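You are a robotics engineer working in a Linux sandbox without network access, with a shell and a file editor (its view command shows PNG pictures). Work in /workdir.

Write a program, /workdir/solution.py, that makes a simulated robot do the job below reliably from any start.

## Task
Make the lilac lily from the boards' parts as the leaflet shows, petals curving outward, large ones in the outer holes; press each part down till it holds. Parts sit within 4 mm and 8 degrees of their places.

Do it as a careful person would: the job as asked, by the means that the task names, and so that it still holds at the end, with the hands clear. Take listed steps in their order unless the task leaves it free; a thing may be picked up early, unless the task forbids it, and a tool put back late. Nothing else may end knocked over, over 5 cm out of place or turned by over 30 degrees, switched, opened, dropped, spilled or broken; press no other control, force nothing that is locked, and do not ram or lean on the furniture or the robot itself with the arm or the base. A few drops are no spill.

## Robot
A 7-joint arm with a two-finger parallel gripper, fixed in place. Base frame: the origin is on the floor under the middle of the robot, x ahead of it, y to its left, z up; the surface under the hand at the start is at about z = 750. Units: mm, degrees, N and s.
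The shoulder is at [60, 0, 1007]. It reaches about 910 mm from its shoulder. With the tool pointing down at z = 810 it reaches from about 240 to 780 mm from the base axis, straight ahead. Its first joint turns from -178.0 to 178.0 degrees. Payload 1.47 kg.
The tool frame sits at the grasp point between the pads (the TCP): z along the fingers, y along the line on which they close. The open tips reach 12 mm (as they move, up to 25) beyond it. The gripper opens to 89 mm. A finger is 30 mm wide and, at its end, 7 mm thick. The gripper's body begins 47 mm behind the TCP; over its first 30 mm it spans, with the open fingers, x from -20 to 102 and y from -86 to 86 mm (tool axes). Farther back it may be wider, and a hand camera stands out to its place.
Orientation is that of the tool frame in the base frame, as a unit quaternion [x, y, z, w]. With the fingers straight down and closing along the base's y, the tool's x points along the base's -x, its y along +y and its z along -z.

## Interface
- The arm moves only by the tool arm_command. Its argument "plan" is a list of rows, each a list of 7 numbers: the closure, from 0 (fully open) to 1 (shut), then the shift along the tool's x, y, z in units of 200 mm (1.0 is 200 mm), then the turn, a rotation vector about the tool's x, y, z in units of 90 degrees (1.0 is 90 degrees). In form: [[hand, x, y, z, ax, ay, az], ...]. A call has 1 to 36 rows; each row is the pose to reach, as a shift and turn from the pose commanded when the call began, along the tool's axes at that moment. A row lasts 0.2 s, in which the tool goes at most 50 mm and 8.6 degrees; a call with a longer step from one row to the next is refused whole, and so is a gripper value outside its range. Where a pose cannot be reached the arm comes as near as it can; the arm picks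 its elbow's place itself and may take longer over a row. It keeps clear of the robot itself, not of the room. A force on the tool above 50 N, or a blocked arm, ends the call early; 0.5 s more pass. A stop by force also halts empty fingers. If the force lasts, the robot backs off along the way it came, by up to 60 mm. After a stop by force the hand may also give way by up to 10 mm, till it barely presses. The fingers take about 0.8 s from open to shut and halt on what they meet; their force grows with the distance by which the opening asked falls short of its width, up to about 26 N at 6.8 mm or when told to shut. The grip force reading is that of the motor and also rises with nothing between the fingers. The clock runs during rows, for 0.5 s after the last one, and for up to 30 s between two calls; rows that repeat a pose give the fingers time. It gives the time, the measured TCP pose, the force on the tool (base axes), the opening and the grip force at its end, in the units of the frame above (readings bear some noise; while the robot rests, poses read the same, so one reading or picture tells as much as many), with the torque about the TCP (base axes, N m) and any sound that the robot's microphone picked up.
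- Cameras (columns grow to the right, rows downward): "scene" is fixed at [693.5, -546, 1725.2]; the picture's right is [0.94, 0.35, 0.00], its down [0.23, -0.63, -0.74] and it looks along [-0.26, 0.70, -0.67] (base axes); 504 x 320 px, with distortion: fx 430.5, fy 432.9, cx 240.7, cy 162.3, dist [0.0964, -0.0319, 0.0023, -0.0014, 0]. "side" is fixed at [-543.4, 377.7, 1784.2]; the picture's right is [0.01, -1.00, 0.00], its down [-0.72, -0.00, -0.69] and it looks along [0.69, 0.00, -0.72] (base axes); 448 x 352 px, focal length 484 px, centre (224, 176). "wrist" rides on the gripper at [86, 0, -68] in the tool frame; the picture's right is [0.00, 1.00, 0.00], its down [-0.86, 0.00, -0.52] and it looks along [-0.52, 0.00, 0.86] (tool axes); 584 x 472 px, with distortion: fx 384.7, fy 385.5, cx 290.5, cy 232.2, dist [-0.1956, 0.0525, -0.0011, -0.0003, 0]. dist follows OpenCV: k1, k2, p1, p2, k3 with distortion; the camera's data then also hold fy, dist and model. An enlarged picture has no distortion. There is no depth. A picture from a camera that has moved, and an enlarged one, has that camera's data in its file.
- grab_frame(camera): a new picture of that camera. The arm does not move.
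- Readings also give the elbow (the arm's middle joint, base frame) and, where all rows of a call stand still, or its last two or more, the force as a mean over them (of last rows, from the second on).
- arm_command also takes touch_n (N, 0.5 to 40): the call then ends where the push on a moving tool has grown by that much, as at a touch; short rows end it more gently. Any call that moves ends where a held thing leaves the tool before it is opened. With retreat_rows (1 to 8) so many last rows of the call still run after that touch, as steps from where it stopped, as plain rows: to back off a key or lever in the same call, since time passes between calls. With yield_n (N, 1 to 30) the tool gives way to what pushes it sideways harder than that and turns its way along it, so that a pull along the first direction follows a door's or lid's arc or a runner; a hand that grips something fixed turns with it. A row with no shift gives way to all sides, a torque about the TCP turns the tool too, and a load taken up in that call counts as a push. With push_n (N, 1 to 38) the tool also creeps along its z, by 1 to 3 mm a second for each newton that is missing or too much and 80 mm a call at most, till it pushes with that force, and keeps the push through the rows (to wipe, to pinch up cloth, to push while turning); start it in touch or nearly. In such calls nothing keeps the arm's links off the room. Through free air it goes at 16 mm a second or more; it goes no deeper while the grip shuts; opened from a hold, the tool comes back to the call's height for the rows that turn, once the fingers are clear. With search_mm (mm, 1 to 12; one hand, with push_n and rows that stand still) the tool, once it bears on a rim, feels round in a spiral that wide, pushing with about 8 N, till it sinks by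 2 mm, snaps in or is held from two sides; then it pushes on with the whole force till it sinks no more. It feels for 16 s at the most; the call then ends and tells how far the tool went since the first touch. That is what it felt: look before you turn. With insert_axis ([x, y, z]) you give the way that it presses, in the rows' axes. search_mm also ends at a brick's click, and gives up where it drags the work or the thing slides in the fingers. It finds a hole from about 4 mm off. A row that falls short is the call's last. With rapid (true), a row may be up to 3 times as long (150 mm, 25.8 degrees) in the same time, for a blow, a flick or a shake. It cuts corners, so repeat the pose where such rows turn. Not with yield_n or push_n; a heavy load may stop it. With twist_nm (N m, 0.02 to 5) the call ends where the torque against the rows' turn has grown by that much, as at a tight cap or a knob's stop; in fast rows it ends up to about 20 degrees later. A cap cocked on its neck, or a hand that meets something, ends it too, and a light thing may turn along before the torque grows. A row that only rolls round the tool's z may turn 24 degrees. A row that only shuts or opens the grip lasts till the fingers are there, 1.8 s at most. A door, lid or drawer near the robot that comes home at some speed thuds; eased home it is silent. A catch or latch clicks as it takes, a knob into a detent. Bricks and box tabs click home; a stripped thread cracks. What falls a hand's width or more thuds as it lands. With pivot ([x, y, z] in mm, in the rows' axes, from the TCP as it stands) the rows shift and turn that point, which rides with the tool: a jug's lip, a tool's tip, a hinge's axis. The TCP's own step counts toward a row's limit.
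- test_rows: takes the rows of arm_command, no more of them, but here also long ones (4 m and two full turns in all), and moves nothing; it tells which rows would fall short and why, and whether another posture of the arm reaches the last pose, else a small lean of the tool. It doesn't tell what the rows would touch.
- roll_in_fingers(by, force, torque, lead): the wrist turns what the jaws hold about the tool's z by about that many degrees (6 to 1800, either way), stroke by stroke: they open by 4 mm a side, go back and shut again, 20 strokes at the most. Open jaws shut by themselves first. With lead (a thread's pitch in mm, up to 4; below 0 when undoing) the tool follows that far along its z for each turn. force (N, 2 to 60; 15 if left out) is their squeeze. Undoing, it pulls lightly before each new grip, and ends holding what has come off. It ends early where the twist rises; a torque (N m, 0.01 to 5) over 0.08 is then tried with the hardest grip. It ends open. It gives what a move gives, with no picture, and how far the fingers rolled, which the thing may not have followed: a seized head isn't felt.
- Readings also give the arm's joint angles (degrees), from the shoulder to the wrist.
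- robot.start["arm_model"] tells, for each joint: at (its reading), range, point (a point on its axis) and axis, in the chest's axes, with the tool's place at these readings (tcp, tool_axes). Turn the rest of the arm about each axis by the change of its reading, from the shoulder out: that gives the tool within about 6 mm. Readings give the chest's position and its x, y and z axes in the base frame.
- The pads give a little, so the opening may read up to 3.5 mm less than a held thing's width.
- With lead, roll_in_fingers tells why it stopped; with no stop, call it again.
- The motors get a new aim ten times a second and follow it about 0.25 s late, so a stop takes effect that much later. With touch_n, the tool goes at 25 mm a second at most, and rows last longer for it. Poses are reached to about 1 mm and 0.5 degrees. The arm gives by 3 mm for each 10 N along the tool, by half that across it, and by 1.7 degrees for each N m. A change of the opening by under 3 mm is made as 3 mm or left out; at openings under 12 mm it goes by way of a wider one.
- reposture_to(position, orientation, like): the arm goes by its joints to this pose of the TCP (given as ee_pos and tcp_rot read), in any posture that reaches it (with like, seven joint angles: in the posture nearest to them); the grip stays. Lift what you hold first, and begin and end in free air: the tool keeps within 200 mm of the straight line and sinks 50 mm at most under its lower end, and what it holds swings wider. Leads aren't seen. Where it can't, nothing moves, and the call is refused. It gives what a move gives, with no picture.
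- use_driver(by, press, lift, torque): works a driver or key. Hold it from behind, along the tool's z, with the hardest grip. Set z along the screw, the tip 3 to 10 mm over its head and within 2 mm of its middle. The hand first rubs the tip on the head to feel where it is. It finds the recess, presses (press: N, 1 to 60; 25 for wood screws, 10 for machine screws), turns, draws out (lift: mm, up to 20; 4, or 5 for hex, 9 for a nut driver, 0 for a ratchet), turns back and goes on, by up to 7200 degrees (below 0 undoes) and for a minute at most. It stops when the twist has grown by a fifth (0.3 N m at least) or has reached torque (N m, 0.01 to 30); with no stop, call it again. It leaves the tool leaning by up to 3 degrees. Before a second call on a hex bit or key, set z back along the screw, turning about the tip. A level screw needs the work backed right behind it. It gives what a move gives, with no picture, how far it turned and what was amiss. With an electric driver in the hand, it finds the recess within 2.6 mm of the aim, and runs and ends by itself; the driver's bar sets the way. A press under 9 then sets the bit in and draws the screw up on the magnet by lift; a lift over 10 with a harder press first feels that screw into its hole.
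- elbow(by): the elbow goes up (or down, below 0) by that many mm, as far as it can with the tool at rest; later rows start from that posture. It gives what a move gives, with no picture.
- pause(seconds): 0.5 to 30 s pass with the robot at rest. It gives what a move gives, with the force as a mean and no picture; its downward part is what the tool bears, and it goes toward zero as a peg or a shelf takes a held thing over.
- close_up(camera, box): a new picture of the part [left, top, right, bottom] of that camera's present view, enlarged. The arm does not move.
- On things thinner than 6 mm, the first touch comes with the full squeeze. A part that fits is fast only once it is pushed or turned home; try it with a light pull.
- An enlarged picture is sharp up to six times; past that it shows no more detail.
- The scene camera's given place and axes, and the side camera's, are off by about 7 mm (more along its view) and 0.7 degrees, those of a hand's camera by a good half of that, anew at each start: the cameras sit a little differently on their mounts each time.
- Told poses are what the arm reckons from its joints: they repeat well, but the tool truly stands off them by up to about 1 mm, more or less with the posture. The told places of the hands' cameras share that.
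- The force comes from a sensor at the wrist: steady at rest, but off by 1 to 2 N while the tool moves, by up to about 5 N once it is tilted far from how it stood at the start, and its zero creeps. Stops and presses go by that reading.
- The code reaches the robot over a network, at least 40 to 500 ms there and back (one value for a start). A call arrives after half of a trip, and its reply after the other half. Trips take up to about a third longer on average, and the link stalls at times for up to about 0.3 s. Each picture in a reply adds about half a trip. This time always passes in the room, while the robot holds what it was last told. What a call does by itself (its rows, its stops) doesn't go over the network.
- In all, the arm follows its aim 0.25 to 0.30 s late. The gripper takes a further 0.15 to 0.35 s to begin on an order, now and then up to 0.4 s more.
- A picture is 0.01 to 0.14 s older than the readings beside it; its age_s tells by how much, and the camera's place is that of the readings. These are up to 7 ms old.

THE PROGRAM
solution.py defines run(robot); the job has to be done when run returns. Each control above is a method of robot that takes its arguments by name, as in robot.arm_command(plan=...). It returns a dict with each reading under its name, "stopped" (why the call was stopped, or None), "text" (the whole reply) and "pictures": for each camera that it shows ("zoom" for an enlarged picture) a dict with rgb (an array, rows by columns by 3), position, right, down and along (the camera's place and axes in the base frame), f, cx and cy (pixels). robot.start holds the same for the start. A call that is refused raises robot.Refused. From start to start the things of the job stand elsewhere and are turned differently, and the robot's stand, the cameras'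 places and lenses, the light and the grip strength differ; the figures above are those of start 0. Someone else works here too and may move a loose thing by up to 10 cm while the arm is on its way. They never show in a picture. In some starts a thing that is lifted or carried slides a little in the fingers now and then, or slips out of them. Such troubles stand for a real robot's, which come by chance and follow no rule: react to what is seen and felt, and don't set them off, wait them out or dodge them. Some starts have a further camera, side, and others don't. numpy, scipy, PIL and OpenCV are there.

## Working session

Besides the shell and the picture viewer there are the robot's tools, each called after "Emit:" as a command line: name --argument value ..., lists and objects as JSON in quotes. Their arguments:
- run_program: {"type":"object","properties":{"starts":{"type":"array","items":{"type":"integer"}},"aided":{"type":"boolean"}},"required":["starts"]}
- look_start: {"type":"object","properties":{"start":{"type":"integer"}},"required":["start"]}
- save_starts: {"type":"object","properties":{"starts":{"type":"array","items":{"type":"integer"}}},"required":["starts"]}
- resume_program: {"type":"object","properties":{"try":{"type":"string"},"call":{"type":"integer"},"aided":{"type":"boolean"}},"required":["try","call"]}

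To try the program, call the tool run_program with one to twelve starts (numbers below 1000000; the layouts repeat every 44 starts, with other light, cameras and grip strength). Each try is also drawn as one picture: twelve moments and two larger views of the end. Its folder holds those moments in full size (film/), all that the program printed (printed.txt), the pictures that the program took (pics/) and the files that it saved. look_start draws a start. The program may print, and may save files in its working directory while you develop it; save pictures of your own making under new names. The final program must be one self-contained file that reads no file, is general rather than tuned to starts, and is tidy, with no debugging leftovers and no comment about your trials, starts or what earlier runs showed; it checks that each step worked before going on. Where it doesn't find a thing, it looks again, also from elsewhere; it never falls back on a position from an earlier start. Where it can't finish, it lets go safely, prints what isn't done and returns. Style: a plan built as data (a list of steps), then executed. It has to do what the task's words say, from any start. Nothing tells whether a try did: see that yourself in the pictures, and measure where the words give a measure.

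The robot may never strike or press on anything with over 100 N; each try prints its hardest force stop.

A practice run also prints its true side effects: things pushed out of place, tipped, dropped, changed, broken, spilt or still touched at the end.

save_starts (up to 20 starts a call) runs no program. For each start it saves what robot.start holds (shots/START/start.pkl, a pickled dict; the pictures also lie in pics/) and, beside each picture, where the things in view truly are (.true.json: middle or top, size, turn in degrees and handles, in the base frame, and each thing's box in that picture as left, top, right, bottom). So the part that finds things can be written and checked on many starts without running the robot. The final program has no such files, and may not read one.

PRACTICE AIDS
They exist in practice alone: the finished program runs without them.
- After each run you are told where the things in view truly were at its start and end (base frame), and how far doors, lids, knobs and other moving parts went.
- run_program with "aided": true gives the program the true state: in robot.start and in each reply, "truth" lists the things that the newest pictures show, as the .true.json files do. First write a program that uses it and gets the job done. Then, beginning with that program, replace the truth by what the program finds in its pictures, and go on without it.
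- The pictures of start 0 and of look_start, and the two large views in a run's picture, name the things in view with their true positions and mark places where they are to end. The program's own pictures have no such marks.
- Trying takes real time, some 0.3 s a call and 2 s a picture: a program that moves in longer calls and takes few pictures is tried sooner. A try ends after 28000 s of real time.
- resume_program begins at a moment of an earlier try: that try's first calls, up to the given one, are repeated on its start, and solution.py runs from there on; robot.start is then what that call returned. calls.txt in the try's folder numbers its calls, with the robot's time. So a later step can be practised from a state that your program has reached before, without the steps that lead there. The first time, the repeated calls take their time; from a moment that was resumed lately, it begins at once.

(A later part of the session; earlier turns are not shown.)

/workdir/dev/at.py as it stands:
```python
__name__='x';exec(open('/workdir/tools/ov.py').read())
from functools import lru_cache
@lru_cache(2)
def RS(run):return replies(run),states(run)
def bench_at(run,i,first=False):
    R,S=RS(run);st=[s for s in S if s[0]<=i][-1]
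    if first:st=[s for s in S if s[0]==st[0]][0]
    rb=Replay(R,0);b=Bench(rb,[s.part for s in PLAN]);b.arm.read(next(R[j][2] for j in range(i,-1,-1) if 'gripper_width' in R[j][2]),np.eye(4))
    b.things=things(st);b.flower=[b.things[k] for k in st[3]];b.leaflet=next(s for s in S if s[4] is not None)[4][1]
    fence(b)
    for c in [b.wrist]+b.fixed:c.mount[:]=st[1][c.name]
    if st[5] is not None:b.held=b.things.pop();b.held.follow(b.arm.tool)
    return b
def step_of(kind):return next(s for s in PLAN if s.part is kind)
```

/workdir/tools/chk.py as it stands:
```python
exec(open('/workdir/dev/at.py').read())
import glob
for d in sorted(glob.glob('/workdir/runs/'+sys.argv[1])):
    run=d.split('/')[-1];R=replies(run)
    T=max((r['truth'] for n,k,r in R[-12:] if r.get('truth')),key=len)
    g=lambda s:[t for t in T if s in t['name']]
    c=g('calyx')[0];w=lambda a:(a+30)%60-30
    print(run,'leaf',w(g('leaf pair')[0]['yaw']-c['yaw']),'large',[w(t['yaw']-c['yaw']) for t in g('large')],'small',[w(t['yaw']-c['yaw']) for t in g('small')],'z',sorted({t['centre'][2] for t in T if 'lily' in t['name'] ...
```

Emit:
run_program --starts '[45,147,27,139,115,186,181,116,92,100,106,111]' --aided true

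```text
start 45: the program ran to its end; ended at 1042 s after 696 calls; force stops 0; side effects: none; picture: runs/041_start45/film.png
truly, at the start (base frame, mm): iron stem holder middle [588.0, 317.0, 775.0], turned -131.0 degrees; green leaf pair middle [524.0, 173.0, 762.0], turned -123.0 degrees; large lily petal middle [258.0, 564.0, 762.0], turned -160.0 degrees; large lily petal middle [378.0, 464.0, 757.0], turned 71.0 degrees; large lily petal middle [413.0, 434.0, 757.0], turned -141.0 degrees; small lily petal middle [155.0, 477.0, 753.0], turned 149.0 degrees; small lily petal middle [289.0, 281.0, 753.0], turned -112.0 degrees; small lily petal middle [200.0, 352.0, 753.0], turned 48.0 degrees; taped lily stem middle [660.0, 177.0, 828.0], turned -53.0 degrees; green lily calyx middle [568.0, 1.0, 769.0], turned -118.0 degrees; white lily stamen bunch middle [695.0, 8.0, 811.0], turned -53.0 degrees; petal board middle [279.0, 407.0, 763.0], turned -45.0 degrees; lily leaflet middle [632.0, 562.0, 926.0], turned -42.0 degrees
truly, at the end (base frame, mm): iron stem holder middle [588.0, 317.0, 775.0], turned -131.0 degrees; green leaf pair middle [588.0, 317.0, 857.0], turned -122.0 degrees; large lily petal middle [590.0, 365.0, 955.0], turned -2.0 degrees; large lily petal middle [544.0, 295.0, 955.0], turned 116.0 degrees; large lily petal middle [628.0, 290.0, 955.0], turned -124.0 degrees; small lily petal middle [565.0, 332.0, 961.0], turned 57.0 degrees; small lily petal middle [586.0, 290.0, 961.0], turned 176.0 degrees; small lily petal middle [612.0, 329.0, 961.0], turned -63.0 degrees; taped lily stem middle [588.0, 317.0, 840.0], turned -55.0 degrees; green lily calyx middle [588.0, 317.0, 915.0], turned -123.0 degrees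; white lily stamen bunch middle [588.0, 317.0, 970.0], turned -107.0 degrees; stem board middle [685.0, 88.0, 768.0], turned -53.0 degrees
695 1042s The lily is complete.

start 147: the program ran to its end; ended at 849 s after 700 calls; force stops 0; side effects: none; picture: runs/041_start147/film.png
truly, at the start (base frame, mm): iron stem holder middle [550.0, 267.0, 775.0], turned 57.0 degrees; green leaf pair middle [725.0, 81.0, 770.0], turned 71.0 degrees; large lily petal middle [257.0, 479.0, 768.0], turned -171.0 degrees; large lily petal middle [278.0, 405.0, 796.0], turned -45.0 degrees; large lily petal middle [367.0, 286.0, 757.0], turned -33.0 degrees; small lily petal middle [165.0, 430.0, 761.0], turned 146.0 degrees; small lily petal middle [184.0, 310.0, 758.0], turned -99.0 degrees; small lily petal middle [307.0, 264.0, 757.0], turned 176.0 degrees; taped lily stem middle [625.0, 172.0, 828.0], turned -45.0 degrees; green lily calyx middle [571.0, -21.0, 769.0], turned -170.0 degrees; white lily stamen bunch middle [683.0, 9.0, 811.0], turned -45.0 degrees; petal board middle [244.0, 371.0, 763.0], turned -45.0 degrees; lily leaflet middle [621.0, 545.0, 926.0], turned -45.0 degrees; stem board middle [662.0, 87.0, 768.0], turned -45.0 degrees
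truly, at the end (base frame, mm): iron stem holder middle [550.0, 267.0, 775.0], turned 57.0 degrees; green leaf pair middle [550.0, 267.0, 857.0], turned 5.0 degrees; large lily petal middle [506.0, 288.0, 955.0], turned 65.0 degrees; large lily petal middle [553.0, 219.0, 955.0], turned -176.0 degrees; large lily petal middle [589.0, 296.0, 955.0], turned -54.0 degrees; small lily petal middle [574.0, 256.0, 961.0], turned -115.0 degrees; small lily petal middle [549.0, 294.0, 961.0], turned 0.0 degrees; small lily petal middle [527.0, 252.0, 961.0], turned 123.0 degrees; taped lily stem middle [550.0, 267.0, 840.0], turned -41.0 degrees; green lily calyx middle [550.0, 267.0, 915.0], turned -175.0 degrees; white lily stamen bunch middle [550.0, 267.0, 970.0], turned 22.0 degrees; stem board middle [662.0, 88.0, 768.0], turned -45.0 degrees
698 849s The lily is complete.

start 27: the program ran to its end; ended at 918 s after 779 calls; force stops 0; side effects: none; picture: runs/041_start27/film.png
truly, at the start (base frame, mm): iron stem holder middle [508.0, -63.0, 775.0], turned -171.0 degrees; green leaf pair middle [382.0, -469.0, 762.0], turned 176.0 degrees; large lily petal middle [294.0, 191.0, 761.0], turned 146.0 degrees; large lily petal middle [337.0, 97.0, 758.0], turned -112.0 degrees; large lily petal middle [457.0, 131.0, 758.0], turned -151.0 degrees; small lily petal middle [393.0, 268.0, 767.0], turned -47.0 degrees; small lily petal middle [473.0, 291.0, 757.0], turned 83.0 degrees; small lily petal middle [348.0, 107.0, 773.0], turned 157.0 degrees; taped lily stem middle [430.0, -214.0, 828.0], turned -95.0 degrees; green lily calyx middle [523.0, -295.0, 769.0], turned 161.0 degrees; white lily stamen bunch middle [343.0, -363.0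, 811.0], turned -95.0 degrees; stem board middle [389.0, -297.0, 768.0], turned -95.0 degrees; tan rubber band middle [651.0, -451.0, 751.0]; white stamen bunch middle [699.0, -427.0, 757.0], turned -90.0 degrees; lily leaflet middle [753.0, 61.0, 926.0], turned -90.0 degrees; lilac pipe cleaner middle [812.0, -164.0, 778.0]
truly, at the end (base frame, mm): iron stem holder middle [508.0, -63.0, 775.0], turned -171.0 degrees; green leaf pair middle [508.0, -63.0, 857.0], turned 168.0 degrees; large lily petal middle [499.0, -111.0, 955.0], turned 170.0 degrees; large lily petal middle [554.0, -48.0, 955.0], turned -71.0 degrees; large lily petal middle [472.0, -31.0, 955.0], turned 48.0 degrees; small lily petal middle [528.0, -82.0, 961.0], turned -132.0 degrees; small lily petal middle [514.0, -37.0, 961.0], turned -12.0 degrees; small lily petal middle [482.0, -72.0, 961.0], turned 108.0 degrees; taped lily stem middle [508.0, -63.0, 840.0], turned -99.0 degrees; green lily calyx middle [508.0, -63.0, 915.0], turned 168.0 degrees; white lily stamen bunch middle [508.0, -63.0, 970.0], turned -45.0 degrees; lily leaflet middle [753.0, 61.0, 926.0], turned -90.0 degrees
truly, parts that move: glue gun trigger turns from 0 (shut) to 22 (open) degrees: -0 at the start, -0 to -0 on the way, -0 at the end
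479 590s small petal: it is not in the fingers
505 622s small petal: it is not in the fingers
779 918s The lily is complete.

start 139: the program ran to its end; ended at 762 s after 687 calls; force stops 0; side effects: none; picture: runs/041_start139/film.png
truly, at the start (base frame, mm): iron stem holder middle [562.0, 430.0, 775.0], turned 154.0 degrees; green leaf pair middle [631.0, 150.0, 770.0], turned -40.0 degrees; large lily petal middle [142.0, 507.0, 761.0], turned 118.0 degrees; large lily petal middle [323.0, 439.0, 771.0], turned -94.0 degrees; large lily petal middle [211.0, 630.0, 757.0], turned 178.0 degrees; small lily petal middle [397.0, 314.0, 753.0], turned -86.0 degrees; small lily petal middle [226.0, 361.0, 768.0], turned 57.0 degrees; small lily petal middle [189.0, 422.0, 755.0], turned 42.0 degrees; taped lily stem middle [537.0, 227.0, 828.0], turned -40.0 degrees; green lily calyx middle [753.0, 201.0, 769.0], turned 15.0 degrees; white lily stamen bunch middle [610.0, 70.0, 811.0], turned -40.0 degrees; petal board middle [278.0, 464.0, 763.0], turned -46.0 degrees; stem board middle [582.0, 146.0, 768.0], turned -40.0 degrees
truly, at the end (base frame, mm): iron stem holder middle [562.0, 430.0, 775.0], turned 154.0 degrees; green leaf pair middle [562.0, 430.0, 857.0], turned -15.0 degrees; large lily petal middle [550.0, 383.0, 955.0], turned 165.0 degrees; large lily petal middle [609.0, 443.0, 955.0], turned -73.0 degrees; large lily petal middle [528.0, 464.0, 955.0], turned 45.0 degrees; small lily petal middle [536.0, 423.0, 961.0], turned 105.0 degrees; small lily petal middle [582.0, 411.0, 961.0], turned -134.0 degrees; small lily petal middle [570.0, 456.0, 961.0], turned -15.0 degrees; taped lily stem middle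 [562.0, 430.0, 840.0], turned -28.0 degrees; green lily calyx middle [562.0, 430.0, 915.0], turned 44.0 degrees; white lily stamen bunch middle [562.0, 430.0, 970.0], turned -14.0 degrees; stem board middle [582.0, 146.0, 768.0], turned -39.0 degrees; petal board middle [306.0, 482.0, 763.0], turned -55.0 degrees
306 338s large petal: its seat has been moved
683 762s The lily is complete.

start 115: the program ran to its end; ended at 1087 s after 906 calls; force stops 0; side effects: none; picture: runs/041_start115/film.png
truly, at the start (base frame, mm): iron stem holder middle [508.0, -63.0, 775.0], turned -171.0 degrees; green leaf pair middle [382.0, -469.0, 762.0], turned 176.0 degrees; large lily petal middle [294.0, 191.0, 761.0], turned 146.0 degrees; large lily petal middle [337.0, 97.0, 758.0], turned -112.0 degrees; large lily petal middle [457.0, 131.0, 758.0], turned -151.0 degrees; small lily petal middle [393.0, 268.0, 767.0], turned -47.0 degrees; small lily petal middle [473.0, 291.0, 757.0], turned 83.0 degrees; small lily petal middle [348.0, 107.0, 773.0], turned 157.0 degrees; taped lily stem middle [430.0, -214.0, 828.0], turned -95.0 degrees; green lily calyx middle [523.0, -295.0, 769.0], turned 161.0 degrees; white lily stamen bunch middle [343.0, -363.0, 811.0], turned -95.0 degrees; stem board middle [389.0, -297.0, 768.0], turned -95.0 degrees
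truly, at the end (base frame, mm): iron stem holder middle [508.0, -63.0, 775.0], turned -171.0 degrees; green leaf pair middle [508.0, -64.0, 857.0], turned -136.0 degrees; large lily petal middle [555.0, -51.0, 955.0], turned -75.0 degrees; large lily petal middle [474.0, -28.0, 955.0], turned 44.0 degrees; large lily petal middle [494.0, -110.0, 955.0], turned 164.0 degrees; small lily petal middle [482.0, -70.0, 961.0], turned 104.0 degrees; small lily petal middle [527.0, -83.0, 961.0], turned -137.0 degrees; small lily petal middle [515.0, -37.0, 961.0], turned -15.0 degrees; taped lily stem middle [508.0, -63.0, 840.0], turned -101.0 degrees; green lily calyx middle [508.0, -63.0, 915.0], turned 164.0 degrees; white lily stamen bunch middle [508.0, -63.0, 970.0], turned -110.0 degrees; lily leaflet middle [753.0, 61.0, 926.0], turned -90.0 degrees
546 676s small petal: it was not where it had been seen
905 1087s The lily is complete.

start 186: the program ran to its end; ended at 891 s after 692 calls; force stops 0; side effects: none; picture: runs/041_start186/film.png
truly, at the start (base frame, mm): iron stem holder middle [528.0, -27.0, 775.0], turned -157.0 degrees; green leaf pair middle [386.0, -431.0, 762.0], turned -168.0 degrees; large lily petal middle [486.0, 374.0, 757.0], turned 139.0 degrees; large lily petal middle [348.0, 269.0, 770.0], turned 10.0 degrees; large lily petal middle [414.0, 212.0, 765.0], turned -43.0 degrees; small lily petal middle [326.0, 391.0, 758.0], turned -85.0 degrees; small lily petal middle [282.0, 195.0, 755.0], turned -1.0 degrees; small lily petal middle [333.0, 72.0, 753.0], turned -96.0 degrees; taped lily stem middle [468.0, -158.0, 828.0], turned -87.0 degrees; green lily calyx middle [367.0, -114.0, 769.0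], turned 172.0 degrees; white lily stamen bunch middle [402.0, -318.0, 811.0], turned -87.0 degrees; lily leaflet middle [773.0, 98.0, 926.0], turned -88.0 degrees; stem board middle [439.0, -246.0, 768.0], turned -87.0 degrees; petal board middle [371.0, 274.0, 763.0], turned -77.0 degrees; lilac pipe cleaner middle [812.0, -114.0, 778.0]; lilac pipe cleaner middle [816.0, -109.0, 774.0]
truly, at the end (base frame, mm): iron stem holder middle [528.0, -27.0, 775.0], turned -157.0 degrees; green leaf pair middle [528.0, -27.0, 857.0], turned 136.0 degrees; large lily petal middle [575.0, -39.0, 955.0], turned -105.0 degrees; large lily petal middle [515.0, 20.0, 955.0], turned 15.0 degrees; large lily petal middle [493.0, -61.0, 955.0], turned 134.0 degrees; small lily petal middle [547.0, -8.0, 961.0], turned -45.0 degrees; small lily petal middle [501.0, -20.0, 961.0], turned 75.0 degrees; small lily petal middle [534.0, -53.0, 961.0], turned -168.0 degrees; taped lily stem middle [528.0, -27.0, 840.0], turned -55.0 degrees; green lily calyx middle [528.0, -27.0, 915.0], turned 136.0 degrees; white lily stamen bunch middle [528.0, -27.0, 970.0], turned -102.0 degrees; lily leaflet middle [773.0, 98.0, 926.0], turned -88.0 degrees
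truly, parts that move: glue gun trigger turns from 0 (shut) to 22 (open) degrees: -0 at the start, -0 to -0 on the way, -0 at the end
641 832s stamen bunch: it was not where it had been seen
688 891s The lily is complete.

start 181: the program ran to its end; ended at 948 s after 830 calls; force stops 0; side effects: none; picture: runs/041_start181/film.png
truly, at the start (base frame, mm): iron stem holder middle [538.0, 346.0, 775.0], turned -29.0 degrees; green leaf pair middle [716.0, -15.0, 762.0], turned 34.0 degrees; large lily petal middle [245.0, 545.0, 759.0], turned -66.0 degrees; large lily petal middle [285.0, 461.0, 796.0], turned -52.0 degrees; large lily petal middle [355.0, 419.0, 760.0], turned -148.0 degrees; small lily petal middle [139.0, 564.0, 753.0], turned 159.0 degrees; small lily petal middle [234.0, 379.0, 768.0], turned 174.0 degrees; small lily petal middle [283.0, 343.0, 760.0], turned 27.0 degrees; taped lily stem middle [597.0, 209.0, 828.0], turned -51.0 degrees; green lily calyx middle [677.0, 171.0, 777.0], turned 107.0 degrees; white lily stamen bunch middle [637.0, 40.0, 811.0], turned -51.0 degrees; stem board middle [625.0, 120.0, 768.0], turned -51.0 degrees; petal board middle [247.0, 431.0, 763.0], turned -51.0 degrees
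truly, at the end (base frame, mm): iron stem holder middle [538.0, 347.0, 775.0], turned -29.0 degrees; green leaf pair middle [539.0, 346.0, 857.0], turned 41.0 degrees; large lily petal middle [553.0, 393.0, 955.0], turned -18.0 degrees; large lily petal middle [572.0, 311.0, 955.0], turned -136.0 degrees; large lily petal middle [491.0, 336.0, 955.0], turned 103.0 degrees; small lily petal middle [520.0, 367.0, 961.0], turned 42.0 degrees; small lily petal middle [530.0, 321.0, 961.0], turned 161.0 degrees; small lily petal middle [565.0, 352.0, 961.0], turned -79.0 degrees; taped lily stem middle [538.0, 347.0, 840.0], turned -52.0 degrees; green lily calyx middle [538.0, 347.0, 915.0], turned 102.0 degrees; white lily stamen bunch middle [538.0, 347.0, 970.0], turned -60.0 degrees; petal board middle [250.0, 429.0, 763.0], turned -52.0 degrees; lily leaflet middle [605.0, 599.0, 926.0], turned -48.0 degrees
truly, parts that move: glue gun trigger turns from 0 (shut) to 22 (open) degrees: -0 at the start, -0 to -0 on the way, -0 at the end
547 626s small petal: it did not find the hole
554 631s small petal: it has turned in the fingers
823 948s The lily is complete.

start 116: the program ran to its end; ended at 677 s after 612 calls; force stops 0; side effects: none; picture: runs/041_start116/film.png
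truly, at the start (base frame, mm): iron stem holder middle [452.0, 337.0, 775.0], turned -40.0 degrees; green leaf pair middle [651.0, 123.0, 770.0], turned -105.0 degrees; large lily petal middle [115.0, 546.0, 757.0], turned 133.0 degrees; large lily petal middle [233.0, 454.0, 796.0], turned -41.0 degrees; large lily petal middle [310.0, 196.0, 757.0], turned 45.0 degrees; small lily petal middle [138.0, 340.0, 757.0], turned 14.0 degrees; small lily petal middle [177.0, 404.0, 761.0], turned 54.0 degrees; small lily petal middle [287.0, 334.0, 757.0], turned 4.0 degrees; taped lily stem middle [541.0, 143.0, 828.0], turned -28.0 degrees; green lily calyx middle [546.0, 59.0, 777.0], turned -117.0 degrees; white lily stamen bunch middle [645.0, 4.0, 811.0], turned -28.0 degrees; petal board middle [202.0, 417.0, 763.0], turned -41.0 degrees; green floral tape roll middle [152.0, 711.0, 756.0], turned -45.0 degrees; spare glue stick middle [39.0, 774.0, 753.0], turned -41.0 degrees
truly, at the end (base frame, mm): iron stem holder middle [452.0, 337.0, 775.0], turned -40.0 degrees; green leaf pair middle [452.0, 337.0, 857.0], turned -105.0 degrees; large lily petal middle [440.0, 384.0, 955.0], turned 15.0 degrees; large lily petal middle [500.0, 325.0, 955.0], turned -104.0 degrees; large lily petal middle [417.0, 303.0, 955.0], turned 134.0 degrees; small lily petal middle [459.0, 311.0, 961.0], turned -166.0 degrees; small lily petal middle [472.0, 356.0, 961.0], turned -45.0 degrees; small lily petal middle [426.0, 344.0, 961.0], turned 77.0 degrees; taped lily stem middle [452.0, 337.0, 840.0], turned -32.0 degrees; green lily calyx middle [452.0, 337.0, 915.0], turned -105.0 degrees; white lily stamen bunch middle [452.0, 337.0, 970.0], turned -25.0 degrees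; lily leaflet middle [577.0, 584.0, 926.0], turned -47.0 degrees; petal board middle [200.0, 414.0, 763.0], turned -40.0 degrees
truly, parts that move: glue gun trigger turns from 0 (shut) to 22 (open) degrees: -0 at the start, -0 to -0 on the way, -0 at the end
431 492s small petal: the arm was stopped on its way
511 583s small petal: the arm was stopped on its way
601 676s The lily is complete.

start 92: the program ran to its end; ended at 975 s after 736 calls; force stops 0; side effects: none; picture: runs/041_start92/film.png
truly, at the start (base frame, mm): iron stem holder middle [632.0, 309.0, 775.0], turned 133.0 degrees; green leaf pair middle [882.0, 77.0, 762.0], turned 106.0 degrees; large lily petal middle [344.0, 566.0, 777.0], turned -51.0 degrees; large lily petal middle [396.0, 431.0, 796.0], turned -43.0 degrees; large lily petal middle [452.0, 346.0, 760.0], turned 1.0 degrees; small lily petal middle [205.0, 418.0, 757.0], turned -54.0 degrees; small lily petal middle [300.0, 310.0, 768.0], turned 50.0 degrees; small lily petal middle [287.0, 467.0, 758.0], turned -129.0 degrees; taped lily stem middle [687.0, 139.0, 828.0], turned -45.0 degrees; green lily calyx middle [725.0, 52.0, 777.0], turned 91.0 degrees; white lily stamen bunch middle [744.0, -24.0, 811.0], turned -45.0 degrees; petal board middle [363.0, 396.0, 763.0], turned -43.0 degrees; stem board middle [723.0, 54.0, 768.0], turned -45.0 degrees
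truly, at the end (base frame, mm): iron stem holder middle [632.0, 309.0, 775.0], turned 133.0 degrees; green leaf pair middle [632.0, 309.0, 857.0], turned 153.0 degrees; large lily petal middle [654.0, 353.0, 955.0], turned -27.0 degrees; large lily petal middle [583.0, 306.0, 955.0], turned 94.0 degrees; large lily petal middle [659.0, 269.0, 955.0], turned -146.0 degrees; small lily petal middle [659.0, 311.0, 961.0], turned -86.0 degrees; small lily petal middle [617.0, 332.0, 961.0], turned 33.0 degrees; small lily petal middle [619.0, 285.0, 961.0], turned 153.0 degrees; taped lily stem middle [632.0, 309.0, 840.0], turned -46.0 degrees; green lily calyx middle [632.0, 309.0, 915.0], turned 93.0 degrees; white lily stamen bunch middle [632.0, 309.0, 970.0], turned -41.0 degrees; stem board middle [723.0, 54.0, 768.0], turned -45.0 degrees
226 300s large petal: its seat has been moved
733 974s The lily is complete.

start 100: the program ran to its end; ended at 1277 s after 1007 calls; force stops 0; side effects: none; picture: runs/041_start100/film.png
truly, at the start (base frame, mm): iron stem holder middle [469.0, 422.0, 775.0], turned -50.0 degrees; green leaf pair middle [794.0, 195.0, 762.0], turned -82.0 degrees; large lily petal middle [164.0, 526.0, 754.0], turned 60.0 degrees; large lily petal middle [259.0, 693.0, 757.0], turned 100.0 degrees; large lily petal middle [304.0, 648.0, 760.0], turned -157.0 degrees; small lily petal middle [305.0, 536.0, 767.0], turned -78.0 degrees; small lily petal middle [211.0, 498.0, 753.0], turned -137.0 degrees; small lily petal middle [305.0, 416.0, 757.0], turned 135.0 degrees; taped lily stem middle [553.0, 282.0, 828.0], turned -21.0 degrees; green lily calyx middle [719.0, 39.0, 769.0], turned -169.0 degrees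; white lily stamen bunch middle [673.0, 157.0, 811.0], turned -21.0 degrees; stem board middle [622.0, 220.0, 768.0], turned -21.0 degrees
truly, at the end (base frame, mm): iron stem holder middle [470.0, 422.0, 775.0], turned -50.0 degrees; green leaf pair middle [470.0, 421.0, 857.0], turned -124.0 degrees; large lily petal middle [514.0, 441.0, 955.0], turned -68.0 degrees; large lily petal middle [430.0, 450.0, 955.0], turned 54.0 degrees; large lily petal middle [463.0, 373.0, 955.0], turned 171.0 degrees; small lily petal middle [492.0, 405.0, 961.0], turned -127.0 degrees; small lily petal middle [472.0, 449.0, 961.0], turned -5.0 degrees; small lily petal middle [445.0, 411.0, 961.0], turned 113.0 degrees; taped lily stem middle [470.0, 422.0, 840.0], turned -20.0 degrees; green lily calyx middle [470.0, 422.0, 915.0], turned 175.0 degrees; white lily stamen bunch middle [470.0, 422.0, 970.0], turned -62.0 degrees; stem board middle [622.0, 218.0, 768.0], turned -21.0 degrees
397 542s large petal: it is not in the fingers
567 752s small petal: it was not where it had been seen
647 850s small petal: it did not snap in
675 881s small petal: it did not snap in
704 913s small petal: it did not snap in
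758 971s small petal: it is not in the fingers
890 1139s small petal: it did not find the hole
1003 1277s The lily is complete.

start 106: the program ran to its end; ended at 914 s after 724 calls; force stops 0; side effects: none; picture: runs/041_start106/film.png
truly, at the start (base frame, mm): iron stem holder middle [612.0, 268.0, 775.0], turned -9.0 degrees; green leaf pair middle [598.0, 86.0, 762.0], turned -58.0 degrees; large lily petal middle [208.0, 451.0, 760.0], turned -54.0 degrees; large lily petal middle [164.0, 379.0, 757.0], turned -146.0 degrees; large lily petal middle [473.0, 338.0, 757.0], turned 11.0 degrees; small lily petal middle [268.0, 275.0, 755.0], turned 35.0 degrees; small lily petal middle [370.0, 400.0, 761.0], turned -145.0 degrees; small lily petal middle [394.0, 257.0, 769.0], turned 8.0 degrees; taped lily stem middle [682.0, 121.0, 828.0], turned -34.0 degrees; green lily calyx middle [836.0, -5.0, 777.0], turned -60.0 degrees; white lily stamen bunch middle [772.0, -27.0, 811.0], turned -34.0 degrees; petal board middle [312.0, 374.0, 763.0], turned -52.0 degrees; green floral tape roll middle [258.0, 675.0, 756.0], turned -45.0 degrees
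truly, at the end (base frame, mm): iron stem holder middle [612.0, 268.0, 775.0], turned -9.0 degrees; green leaf pair middle [611.0, 269.0, 857.0], turned -56.0 degrees; large lily petal middle [567.0, 288.0, 955.0], turned 67.0 degrees; large lily petal middle [652.0, 296.0, 955.0], turned -56.0 degrees; large lily petal middle [616.0, 220.0, 955.0], turned -175.0 degrees; small lily petal middle [636.0, 257.0, 961.0], turned -117.0 degrees; small lily petal middle [608.0, 295.0, 961.0], turned 8.0 degrees; small lily petal middle [590.0, 253.0, 961.0], turned 125.0 degrees; taped lily stem middle [612.0, 268.0, 840.0], turned -33.0 degrees; green lily calyx middle [612.0, 268.0, 915.0], turned -54.0 degrees; white lily stamen bunch middle [612.0, 268.0, 970.0], turned -71.0 degrees
truly, parts that move: glue gun trigger turns from 0 (shut) to 22 (open) degrees: -0 at the start, -0 to -0 on the way, -0 at the end
721 914s The lily is complete.

start 111: the program ran to its end; ended at 1048 s after 827 calls; force stops 0; side effects: none; picture: runs/041_start111/film.png
truly, at the start (base frame, mm): iron stem holder middle [429.0, -143.0, 775.0], turned 35.0 degrees; green leaf pair middle [463.0, -503.0, 760.0], turned -9.0 degrees; large lily petal middle [233.0, 183.0, 757.0], turned 167.0 degrees; large lily petal middle [424.0, 194.0, 763.0], turned -1.0 degrees; large lily petal middle [414.0, 31.0, 760.0], turned 29.0 degrees; small lily petal middle [260.0, 285.0, 753.0], turned -151.0 degrees; small lily petal middle [391.0, 64.0, 778.0], turned -99.0 degrees; small lily petal middle [267.0, 25.0, 759.0], turned -94.0 degrees; taped lily stem middle [422.0, -279.0, 828.0], turned -83.0 degrees; green lily calyx middle [291.0, -334.0,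 769.0], turned -81.0 degrees; white lily stamen bunch middle [367.0, -443.0, 811.0], turned -83.0 degrees; petal board middle [365.0, 118.0, 763.0], turned -86.0 degrees; lily leaflet middle [705.0, -2.0, 926.0], turned -88.0 degrees
truly, at the end (base frame, mm): iron stem holder middle [429.0, -144.0, 775.0], turned 35.0 degrees; green leaf pair middle [429.0, -144.0, 857.0], turned 124.0 degrees; large lily petal middle [433.0, -192.0, 955.0], turned -175.0 degrees; large lily petal middle [385.0, -122.0, 955.0], turned 64.0 degrees; large lily petal middle [469.0, -115.0, 955.0], turned -54.0 degrees; small lily petal middle [427.0, -116.0, 961.0], turned 5.0 degrees; small lily petal middle [407.0, -159.0, 961.0], turned 125.0 degrees; small lily petal middle [454.0, -155.0, 961.0], turned -116.0 degrees; taped lily stem middle [429.0, -144.0, 840.0], turned -88.0 degrees; green lily calyx middle [429.0, -144.0, 915.0], turned -56.0 degrees; white lily stamen bunch middle [429.0, -144.0, 970.0], turned -21.0 degrees; lily leaflet middle [705.0, -2.0, 926.0], turned -88.0 degrees; lilac pipe cleaner middle [762.0, -214.0, 778.0]; lilac pipe cleaner middle [766.0, -209.0, 774.0]; lilac pipe cleaner middle [762.0, -211.0, 768.0]; lilac pipe cleaner middle [771.0, -222.0, 777.0]
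truly, parts that move: glue gun trigger turns from 0 (shut) to 22 (open) degrees: -0 at the start, -0 to -0 on the way, -0 at the end; glue gun switch turns from -12 (shut) to 12 (open) degrees: 12 at the start, 12 to 12 on the way, 12 at the end
778 993s stamen bunch: it was not where it had been seen
825 1048s The lily is complete.
```

```bash
cd /workdir; cp -r src src041; python tools/chk.py '041*' | cut -c1-100; python tools/tr.py '041_start116' '041_start100' '041_start139' 041_start92 041_start27 041_start186 041_start111 041_start181 | grep '!\|==\|SEARCH' | cut -c1-420
```

```text
041_start100 leaf 1.0 large [-3.0, -1.0, -4.0] small [-2.0, 0.0, -2.0] z [840.0, 857.0, 915.0, 926.0
041_start106 leaf -2.0 large [1.0, -2.0, -1.0] small [-3.0, 2.0, -1.0] z [840.0, 857.0, 915.0, 926.0
041_start111 leaf 0.0 large [1.0, 0.0, 2.0] small [1.0, 1.0, 0.0] z [840.0, 857.0, 915.0, 926.0, 955
041_start115 leaf 0.0 large [1.0, 0.0, 0.0] small [0.0, -1.0, 1.0] z [840.0, 857.0, 915.0, 926.0, 95
041_start116 leaf 0.0 large [0.0, 1.0, -1.0] small [-1.0, 0.0, 2.0] z [840.0, 857.0, 915.0, 926.0, 9
041_start139 leaf 1.0 large [1.0, 3.0, 1.0] small [1.0, 2.0, 1.0] z [840.0, 857.0, 915.0, 926.0, 955
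041_start147 leaf 0.0 large [0.0, -1.0, 1.0] small [0.0, -5.0, -2.0] z [840.0, 857.0, 915.0, 926.0, 
041_start181 leaf -1.0 large [0.0, 2.0, 1.0] small [0.0, -1.0, -1.0] z [840.0, 857.0, 915.0, 926.0, 
041_start186 leaf 0.0 large [-1.0, -1.0, -2.0] small [-1.0, -1.0, -4.0] z [840.0, 857.0, 915.0, 926.
041_start27 leaf 0.0 large [2.0, 1.0, 0.0] small [0.0, 0.0, 0.0] z [840.0, 857.0, 915.0, 926.0, 955.
041_start45 leaf 1.0 large [1.0, -1.0, -1.0] small [0.0, -1.0, 0.0] z [840.0, 857.0, 915.0, 926.0, 9
041_start92 leaf 0.0 large [0.0, 1.0, 1.0] small [1.0, 0.0, 0.0] z [840.0, 857.0, 915.0, 926.0, 955.
== 041_start116
428 small c56 up[-3 -12 99] h[0 14 89] w27.1 t8: !431 small petal: the arm was stopped on its way
508 small c58 up[4 -8 100] h[0 5 86] w27.1 t25: !511 small petal: the arm was stopped on its way
553 stamen c26 up[0 0 100] h[0 0 105] w20.0 t0: 21.1/27.8 m.75 [-1 -1 0 -1 0 0] |572 HOME press SNAP F9@587 => T up[0 0 100] ***666.6s mf0.16 mf0.12 mf0.14 mf0.16 mf0.21 mf0.14 !601 The lily is complete.
== 041_start100
373 large c47 up[-67 -52 52] h[-29 2 65] w4.1 t0: LEFT !397 large petal: it is not in the fingers
554 small c69 up[-83 -51 21] h[-19 10 67] w11.6 t32: !567 small petal: it was not where it had been seen
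602 small c47 up[-4 -10 99] h[0 5 86] w27.1 t25: 13.2/27.6 m.79 [0 -3 2 -3 0 2] |622 HOME press F10@637 F7@638 press F16@642 F10@643 F7@644 !647 small petal: it did not snap in |650 HOME 13.2/28.1 m.81 [-1 -2 2 0 0 4] 13.2/27.7 m.81 [0 -1 3 2 -3 5] press F10@665 press F16@670 F10@671 !675 small petal: it did not snap in |678 HOME press press F11@694 press F16@699 F11@700 !704 small petal: it did not snap in |709 STAN
724 small c43 up[4 -4 100] h[0 14 89] w27.1 t13: 12.7/28.1 m.91 [-1 -2 2 -2 1 -1] !758 small petal: it is not in the fingers
862 small c58 up[90 -38 21] h[19 10 67] w11.6 t30: 4.3/25.9 m.91 [-1 -2 -1 4 4 -3] |881 STAND 4.1/25.5 m.82 [-6 -2 1 1 8 -4] !890 small petal: it did not find the hole |896 STAND => T up[7 -14 99]
955 stamen c26 up[-1 1 100] h[0 0 105] w19.8 t1: 20.4/27.8 m.76 [-2 0 0 0 0 0] |974 HOME press SNAP F10@989 => T up[0 0 100] ***1262.8s mf0.12 mf0.33 mf0.20 mf0.17 mf0.25 mf0.16 !1003 The lily is complete.
== 041_start139
280 large c86 up[-74 -32 58] h[-20 28 65] w13.3 t20: 6.0/27.1 m.76 [0 0 6 -5 -4 15] |299 STAND !306 large petal: its seat has been moved |309 STAND => T up[-4 -11 99]
635 stamen c26 up[-1 0 100] h[-3 -2 104] w19.8 t15: 20.8/28.0 m.81 [0 0 1 0 0 0] |654 HOME press SNAP F10@669 => T up[0 0 100] ***752.0s mf0.11 mf0.14 mf0.24 mf0.18 mf0.13 mf0.29 !683 The lily is complete.
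== 041_start92
197 large c82 up[-85 -26 45] h[-17 15 53] w11.8 t19: 4.9/26.1 m.84 [0 1 -1 -1 -2 2] |219 STAND !226 large petal: its seat has been moved |230 STAND => T up[-4 -4 100]
685 stamen c29 up[0 1 100] h[-3 1 104] w19.8 t15: 20.5/27.8 m.68 [1 0 2 0 0 0] |704 HOME press SNAP F10@719 => T up[0 0 100] ***963.3s mf0.11 mf0.10 mf0.09 mf0.95 mf0.08 mf0.12 !733 The lily is complete.
== 041_start27
450 small c96 up[34 -89 30] h[0 -8 85] w27.1 t23: LEFT !479 small petal: it is not in the fingers
479 small c85 up[21 -94 28] h[0 -8 84] w27.1 t30: LEFT !505 small petal: it is not in the fingers
731 stamen c28 up[-1 0 100] h[0 0 105] w20.0 t0: 20.8/28.0 m.73 [0 0 0 0 0 -2] |750 HOME press SNAP F9@765 => T up[0 0 100] ***907.8s mf0.07 mf0.15 mf0.10 mf0.10 mf0.09 mf0.17 !779 The lily is complete.
== 041_start186
628 stamen c30 up[0 0 100] h[0 0 105] w19.8 t0: !641 stamen bunch: it was not where it had been seen
641 stamen c31 up[2 2 100] h[0 0 105] w20.0 t2: 21.3/28.0 m.68 [0 0 1 0 0 3] |659 HOME press SNAP F8@674 => T up[0 0 100] ***879.1s mf0.06 mf0.18 mf0.06 mf0.14 mf0.12 mf0.15 !688 The lily is complete.
== 041_start111
765 stamen c27 up[0 0 100] h[0 0 105] w20.0 t0: !778 stamen bunch: it was not where it had been seen
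778 stamen c25 up[4 -11 99] h[0 0 105] w19.8 t7: 20.8/28.1 m.54 [5 1 2 0 -3 1] |796 HOME press SNAP F9@811 => T up[0 0 100] ***1036.9s mf0.17 mf0.07 mf0.09 mf0.34 mf0.07 mf0.22 !825 The lily is complete.
== 041_start181
517 small c62 up[-83 -52 21] h[-19 10 67] w11.6 t33: 3.9/25.7 m.80 [0 0 0 -7 -1 4] |536 STAND press !547 small petal: it did not find the hole |550 STAND !554 small petal: it has turned in the fingers |558 REST => F up[-84 -51 21]
766 stamen c25 up[-2 0 100] h[0 0 105] w19.8 t1: 20.7/28.1 m.71 [0 0 1 -1 1 0] |785 HOME press SNAP F10@809 => T up[0 0 100] ***931.2s mf0.45 mf0.09 mf0.26 mf0.29 mf0.36 mf0.57 !823 The lily is complete.
```

```bash
cd /workdir && f(){ python tools/lg.py "$@" | grep -v recognise | cut -c1-230; }; f 041_start116 418 434; f 041_start116 505 513; echo; f 041_start100 618 712
```

```text
421 in_hand 0.68 sc 0.48 small err[-0.5 0.1 -0.7] tilt 11/13 yaw 19/19
421 < check_hold [3.1 0.7 -1.6 -4 -3.4 6.8]
421 fit confirm 0.88 [0.2 -0.2 -0.1 0 0 -0] board err[0.2 -0.7 -0.1] tilt 0/0 yaw -41/-41
421 < insert [-0.6 0.2 7.4]
428 fit confirm 0.93 [0 -0.2 0.1 0 0 -0] board err[0.2 -0.9 0] tilt 0/0 yaw -41/-41
428 fit inspect 0.83 small err[0 -0.7 0.4] tilt 7/6 yaw 48/48
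428 < inspect True [0.4 -0.8 0.4 -7.3 -0.1 28.5] up [-3 -12.3 99.2]
428 < choose_pick small@[154 475 759] cost 56/16 up [-3 -12 99] hold [0 13 89] z [0 25 -96] w 27 open 41 tilt 8
428 ! refused reposture_to it found no way there; nothing moved [109.7 11.2 6.1 123.4 -54.2 73.7 -59.7] from [104.7 15.2 1.6 127.1 -61.8 63.9 -56.7]
429 ! refused reposture_to it found no way there; nothing moved [109.7 11.2 6.1 123.4 -54.2 73.7 -59.7] from [106.7 13.1 4.2 125.3 -58 68.7 -58.5]
430 ! refused reposture_to it found no way there; nothing moved [109.7 11.2 6.1 123.4 -54.2 73.7 -59.7] from [107.7 12.1 5.6 124.4 -56.1 71.2 -59.1]
431 r1 [43.7 456.4 897.7] F [-1.5 -0.4 0.9] w 88.90 0.50 stopped in row 1: the arm was blocked (arm near the robots
431 PRINT small: the arm was stopped on its way
431 < choose_pick small@[154 475 759] cost 57/24 up [-3 -12 99] hold [0 11 90] z [0 0 -100] w 27 open 41 tilt 7
508 fit confirm 0.96 [0.2 0.2 0 0 0 0.1] board err[-0.5 -0.2 0] tilt 0/0 yaw -40/-40
508 fit inspect 0.81 small err[-0.9 0.2 0.3] tilt 5/5 yaw 3/3
508 < inspect True [-0.2 -0.3 0.4 -4.8 -2.6 3.5] up [4.4 -8.5 99.5]
508 < choose_pick small@[153 473 759] cost 58/10 up [4.4 -8.5 99] hold [0 4.9 85] z [0 50 -86] w 27 open 41 tilt 25
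508 ! refused reposture_to it found no way there; nothing moved [122.7 6.4 0.4 130.6 -68.1 101.3 126.1] from [118.1 39.8 -2.7 115 -71.6 90 141]
508 ! refused reposture_to it found no way there; nothing moved [120.4 23.1 -1.2 122.8 -69.9 95.7 133.6] from [118.1 39.8 -2.7 115 -71.6 90 141]
509 ! refused reposture_to it found no way there; nothing moved [120.4 23.1 -1.2 122.8 -69.9 95.7 133.6] from [119 31.3 -1.6 119 -70.7 92.8 137.1]
510 ! refused reposture_to it found no way there; nothing moved [122.7 6.4 0.4 130.6 -68.1 101.3 126.1] from [105.7 23.7 14.8 122.6 -73.1 100.6 134.7]
510 ! refused reposture_to it found no way there; nothing moved [114.2 15.1 7.6 126.6 -70.6 101 130.4] from [105.7 23.7 14.8 122.6 -73.1 100.6 134.7]
511 ! refused reposture_to it found no way there; nothing moved [122.7 6.4 0.4 130.6 -68.1 101.3 126.1] from [92.6 17.1 30.8 126.3 -73.9 106.4 131.9]
511 PRINT small: the arm was stopped on its way
511 < choose_pick small@[153 473 759] cost 70/24 up [4.4 -8.5 99] hold [0 11 90] z [0 0 -100] w 27 open 41 tilt 5

619 < find_again holder err[0.2 -1.4 -0.8] tilt 0/0 yaw -2/-50
622 > line_up calyx [-9.1 5.2 20] final=True up [0 0 100] yaw 60
625 in_hand 0.81 sc 0.48 small err[0.8 -2 -0.6] tilt 2/3 yaw -7/-5
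625 fit confirm 0.72 [0 0.1 0.1 0 0 -0] small err[1 -1.2 -0.7] tilt 0/0 yaw 114/113
629 in_hand 0.88 sc 0.48 small err[0.4 0.4 -0.7] tilt 2/3 yaw -7/-4
629 fit confirm 0.72 [-0.1 0 0.1 0 0 -0] small err[0.9 -1.2 -0.6] tilt 0/0 yaw 114/113
634 in_hand 0.78 sc 0.48 small err[0.9 0 -0.7] tilt 2/2 yaw -5/-3
634 fit confirm 0.63 [0 -0.7 -0.2 0 0 -0] small err[2 -1.1 -0.8] tilt 0/0 yaw 114/113
634 < insert [-0.8 2.2 7.7]
635 r5 {touch_n: 4} [470.8 434.4 1004.9] F [0.4 0.1 2.4] w 13.20 27.70 TOUCH
635 < lower False h 0.4
636 r6 {push_n: 16.5} [471.1 435 1002.1] F [-1.1 0.5 14.9] w 13.20 28.00
637 r1 [470.6 434.8 1002.1] F [0.2 1 10.5] w 13.20 28.10
638 r1 [470.7 434.9 1002.2] F [0.4 0.8 7.2] w 13.20 27.70
639 r1 [470.4 434.6 1002.4] F [0.8 1.4 4.8] w 13.20 27.90
640 r1 [470.3 434.5 1002.5] F [0.9 1.4 3.6] w 13.20 28.30
641 r6 {push_n: 24.5} [471.2 435.7 1001.5] F [-2.3 -0.3 23.9] w 13.20 28.00
642 r1 [471 435.6 1001.7] F [-1.3 0.2 16.1] w 13.20 27.40
643 r1 [470.8 435.2 1001.9] F [-0.4 0.9 10.4] w 13.20 27.40
644 r1 [470.6 435 1002.2] F [0.4 1.6 7.1] w 13.20 28.30
645 r1 [470.5 435.2 1002.2] F [0.6 1 5.7] w 13.20 28.00
647 PRINT small: it did not snap in
649 < find_again holder err[0.1 -2.1 -0.8] tilt 0/0 yaw -2/-50
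650 > line_up calyx [-9.1 5.2 20] final=True up [0 0 100] yaw 60
653 in_hand 0.81 sc 0.48 small err[0.9 -1.4 -1.1] tilt 2/3 yaw -7/-3
653 fit confirm 0.74 [-0.1 0.7 0.1 0 0 -0] small err[0.8 -1.4 -0.7] tilt 0/0 yaw 114/113
657 in_hand 0.86 sc 0.48 small err[1.1 0 -1.9] tilt 2/3 yaw -6/-2
657 fit confirm 0.74 [0.2 0.1 -0.1 0 0 -0] small err[1.1 -1.3 -0.8] tilt 0/0 yaw 114/113
659 r10 {touch_n: 3} [470.6 434.8 1017] F [0.4 1.4 -0.1] w 13.20 27.70 TOUCH
659 < lower False h 12.8
662 in_hand 0.81 sc 0.48 small err[0.1 0.9 -2.5] tilt 2/3 yaw -7/-2
662 < check_hold [-0.4 -1.3 2.7 1.6 -3.3 5.1]
662 fit confirm 0.69 [0 -0.4 0 0 0 -0] small err[1 -0.8 -0.9] tilt 0/0 yaw 114/113
662 < insert [0.1 3.8 12.6]
663 r7 {touch_n: 4} [470.8 435.2 1005] F [0.2 0.9 1.2] w 13.20 27.80 TOUCH
663 < lower False h 0.6
664 r6 {push_n: 16.2} [471.4 435.4 1001.9] F [-1.5 0.7 15.8] w 13.20 27.40
665 r1 [471.3 435.1 1002.1] F [-0.6 1.1 10.3] w 13.20 27.30
666 r1 [471 434.9 1002.3] F [0.2 1.5 6.8] w 13.20 27.40
667 r1 [471 434.8 1002.3] F [0.7 1.5 4.6] w 13.20 28.00
668 r1 [470.8 434.7 1002.4] F [0.7 1.5 3.5] w 13.20 27.90
669 r6 {push_n: 24.2} [472 435.5 1001.6] F [-2.8 0.4 23.9] w 13.20 27.30
670 r1 [471.6 435.5 1001.9] F [-1.4 0.7 16.1] w 13.20 28.00
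671 r1 [471.5 435 1002.1] F [-0.3 1.6 10.4] w 13.20 28.30
672 r1 [471.1 434.8 1002.1] F [0.4 1.6 6.7] w 13.20 27.90
673 r1 [471 434.9 1002.3] F [0.6 1.6 4.6] w 13.20 28.00
675 PRINT small: it did not snap in
677 < find_again holder err[0.1 -1.8 -0.8] tilt 0/0 yaw -2/-50
678 > line_up calyx [-9.1 5.2 20] final=True up [0 0 100] yaw 60
681 in_hand 0.86 sc 0.48 small err[1.1 -0.9 -0.9] tilt 3/4 yaw -6/-1
681 fit confirm 0.73 [-0.1 0.4 0.2 0 0 -0] small err[0.9 -1.5 -0.7] tilt 0/0 yaw 114/113
685 in_hand 0.86 sc 0.48 small err[1.2 0.5 -1] tilt 3/3 yaw -5/-2
685 fit confirm 0.72 [0.1 0.1 0 0 0 -0] small err[1.1 -1.4 -0.7] tilt 0/0 yaw 114/113
687 r10 {touch_n: 3} [471.4 434.3 1019.9] F [1 -0.2 1.4] w 13.20 28.10 TOUCH
687 < lower False h 15.2
688 r6 {push_n: 6.2} [470.7 435.5 1015.3] F [1.5 2.1 1.6] w 13.20 27.90
691 in_hand 0.75 sc 0.48 small err[0.8 0.5 -0.8] tilt 0/3 yaw -5/-2
691 fit confirm 0.65 [-0.2 -0.8 0 0 0 -0] small err[0.9 -0.3 -0.7] tilt 0/0 yaw 114/113
691 < insert [0 2.5 10.6]
692 r6 {touch_n: 4} [471.3 435.6 1004.9] F [0.8 1.6 1.6] w 12.70 27.30 TOUCH
692 < lower False h 0.2
693 r6 {push_n: 16.2} [471.7 436.5 1001.7] F [-1.1 0.8 15.5] w 12.70 28.50
694 r1 [471.2 436 1001.8] F [0.3 1.8 10.8] w 12.70 27.60
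695 r1 [471.2 435.4 1002.1] F [0.5 2.5 6.4] w 12.70 27.70
696 r1 [471.1 435.4 1002.2] F [0.8 2.3 5.1] w 12.70 27.60
697 r1 [471 435.3 1002.4] F [0.9 2.3 2.9] w 12.70 27.80
698 r6 {push_n: 24.2} [471.9 436.5 1001.2] F [-2.4 0.3 23.2] w 13.20 27.70
699 r1 [471.5 436.3 1001.5] F [-0.8 1.3 15.6] w 13.20 28.00
700 r1 [471.6 436 1001.8] F [-0.3 2.1 10.9] w 13.20 27.50
701 r1 [471.3 436.1 1002.1] F [0.4 2.1 6.3] w 13.20 27.80
702 r1 [471.1 435.8 1002.3] F [1.1 2.7 4.7] w 13.20 27.80
704 PRINT small: it did not snap in
706 < find_again holder err[0 -2.1 -0.7] tilt 0/0 yaw -2/-50
709 > line_up stem board [-85 35 19] final=False up [0 0 100] yaw 0
712 in_hand 0.90 sc 0.48 small err[0.7 -1.8 -0.7] tilt 1/3 yaw -20/-19
712 fit confirm 0.98 [0.1 -0.2 -0.1 0 0 0.1] stem board err[-0.2 -2 0] tilt 0/0 yaw -21/-21
```

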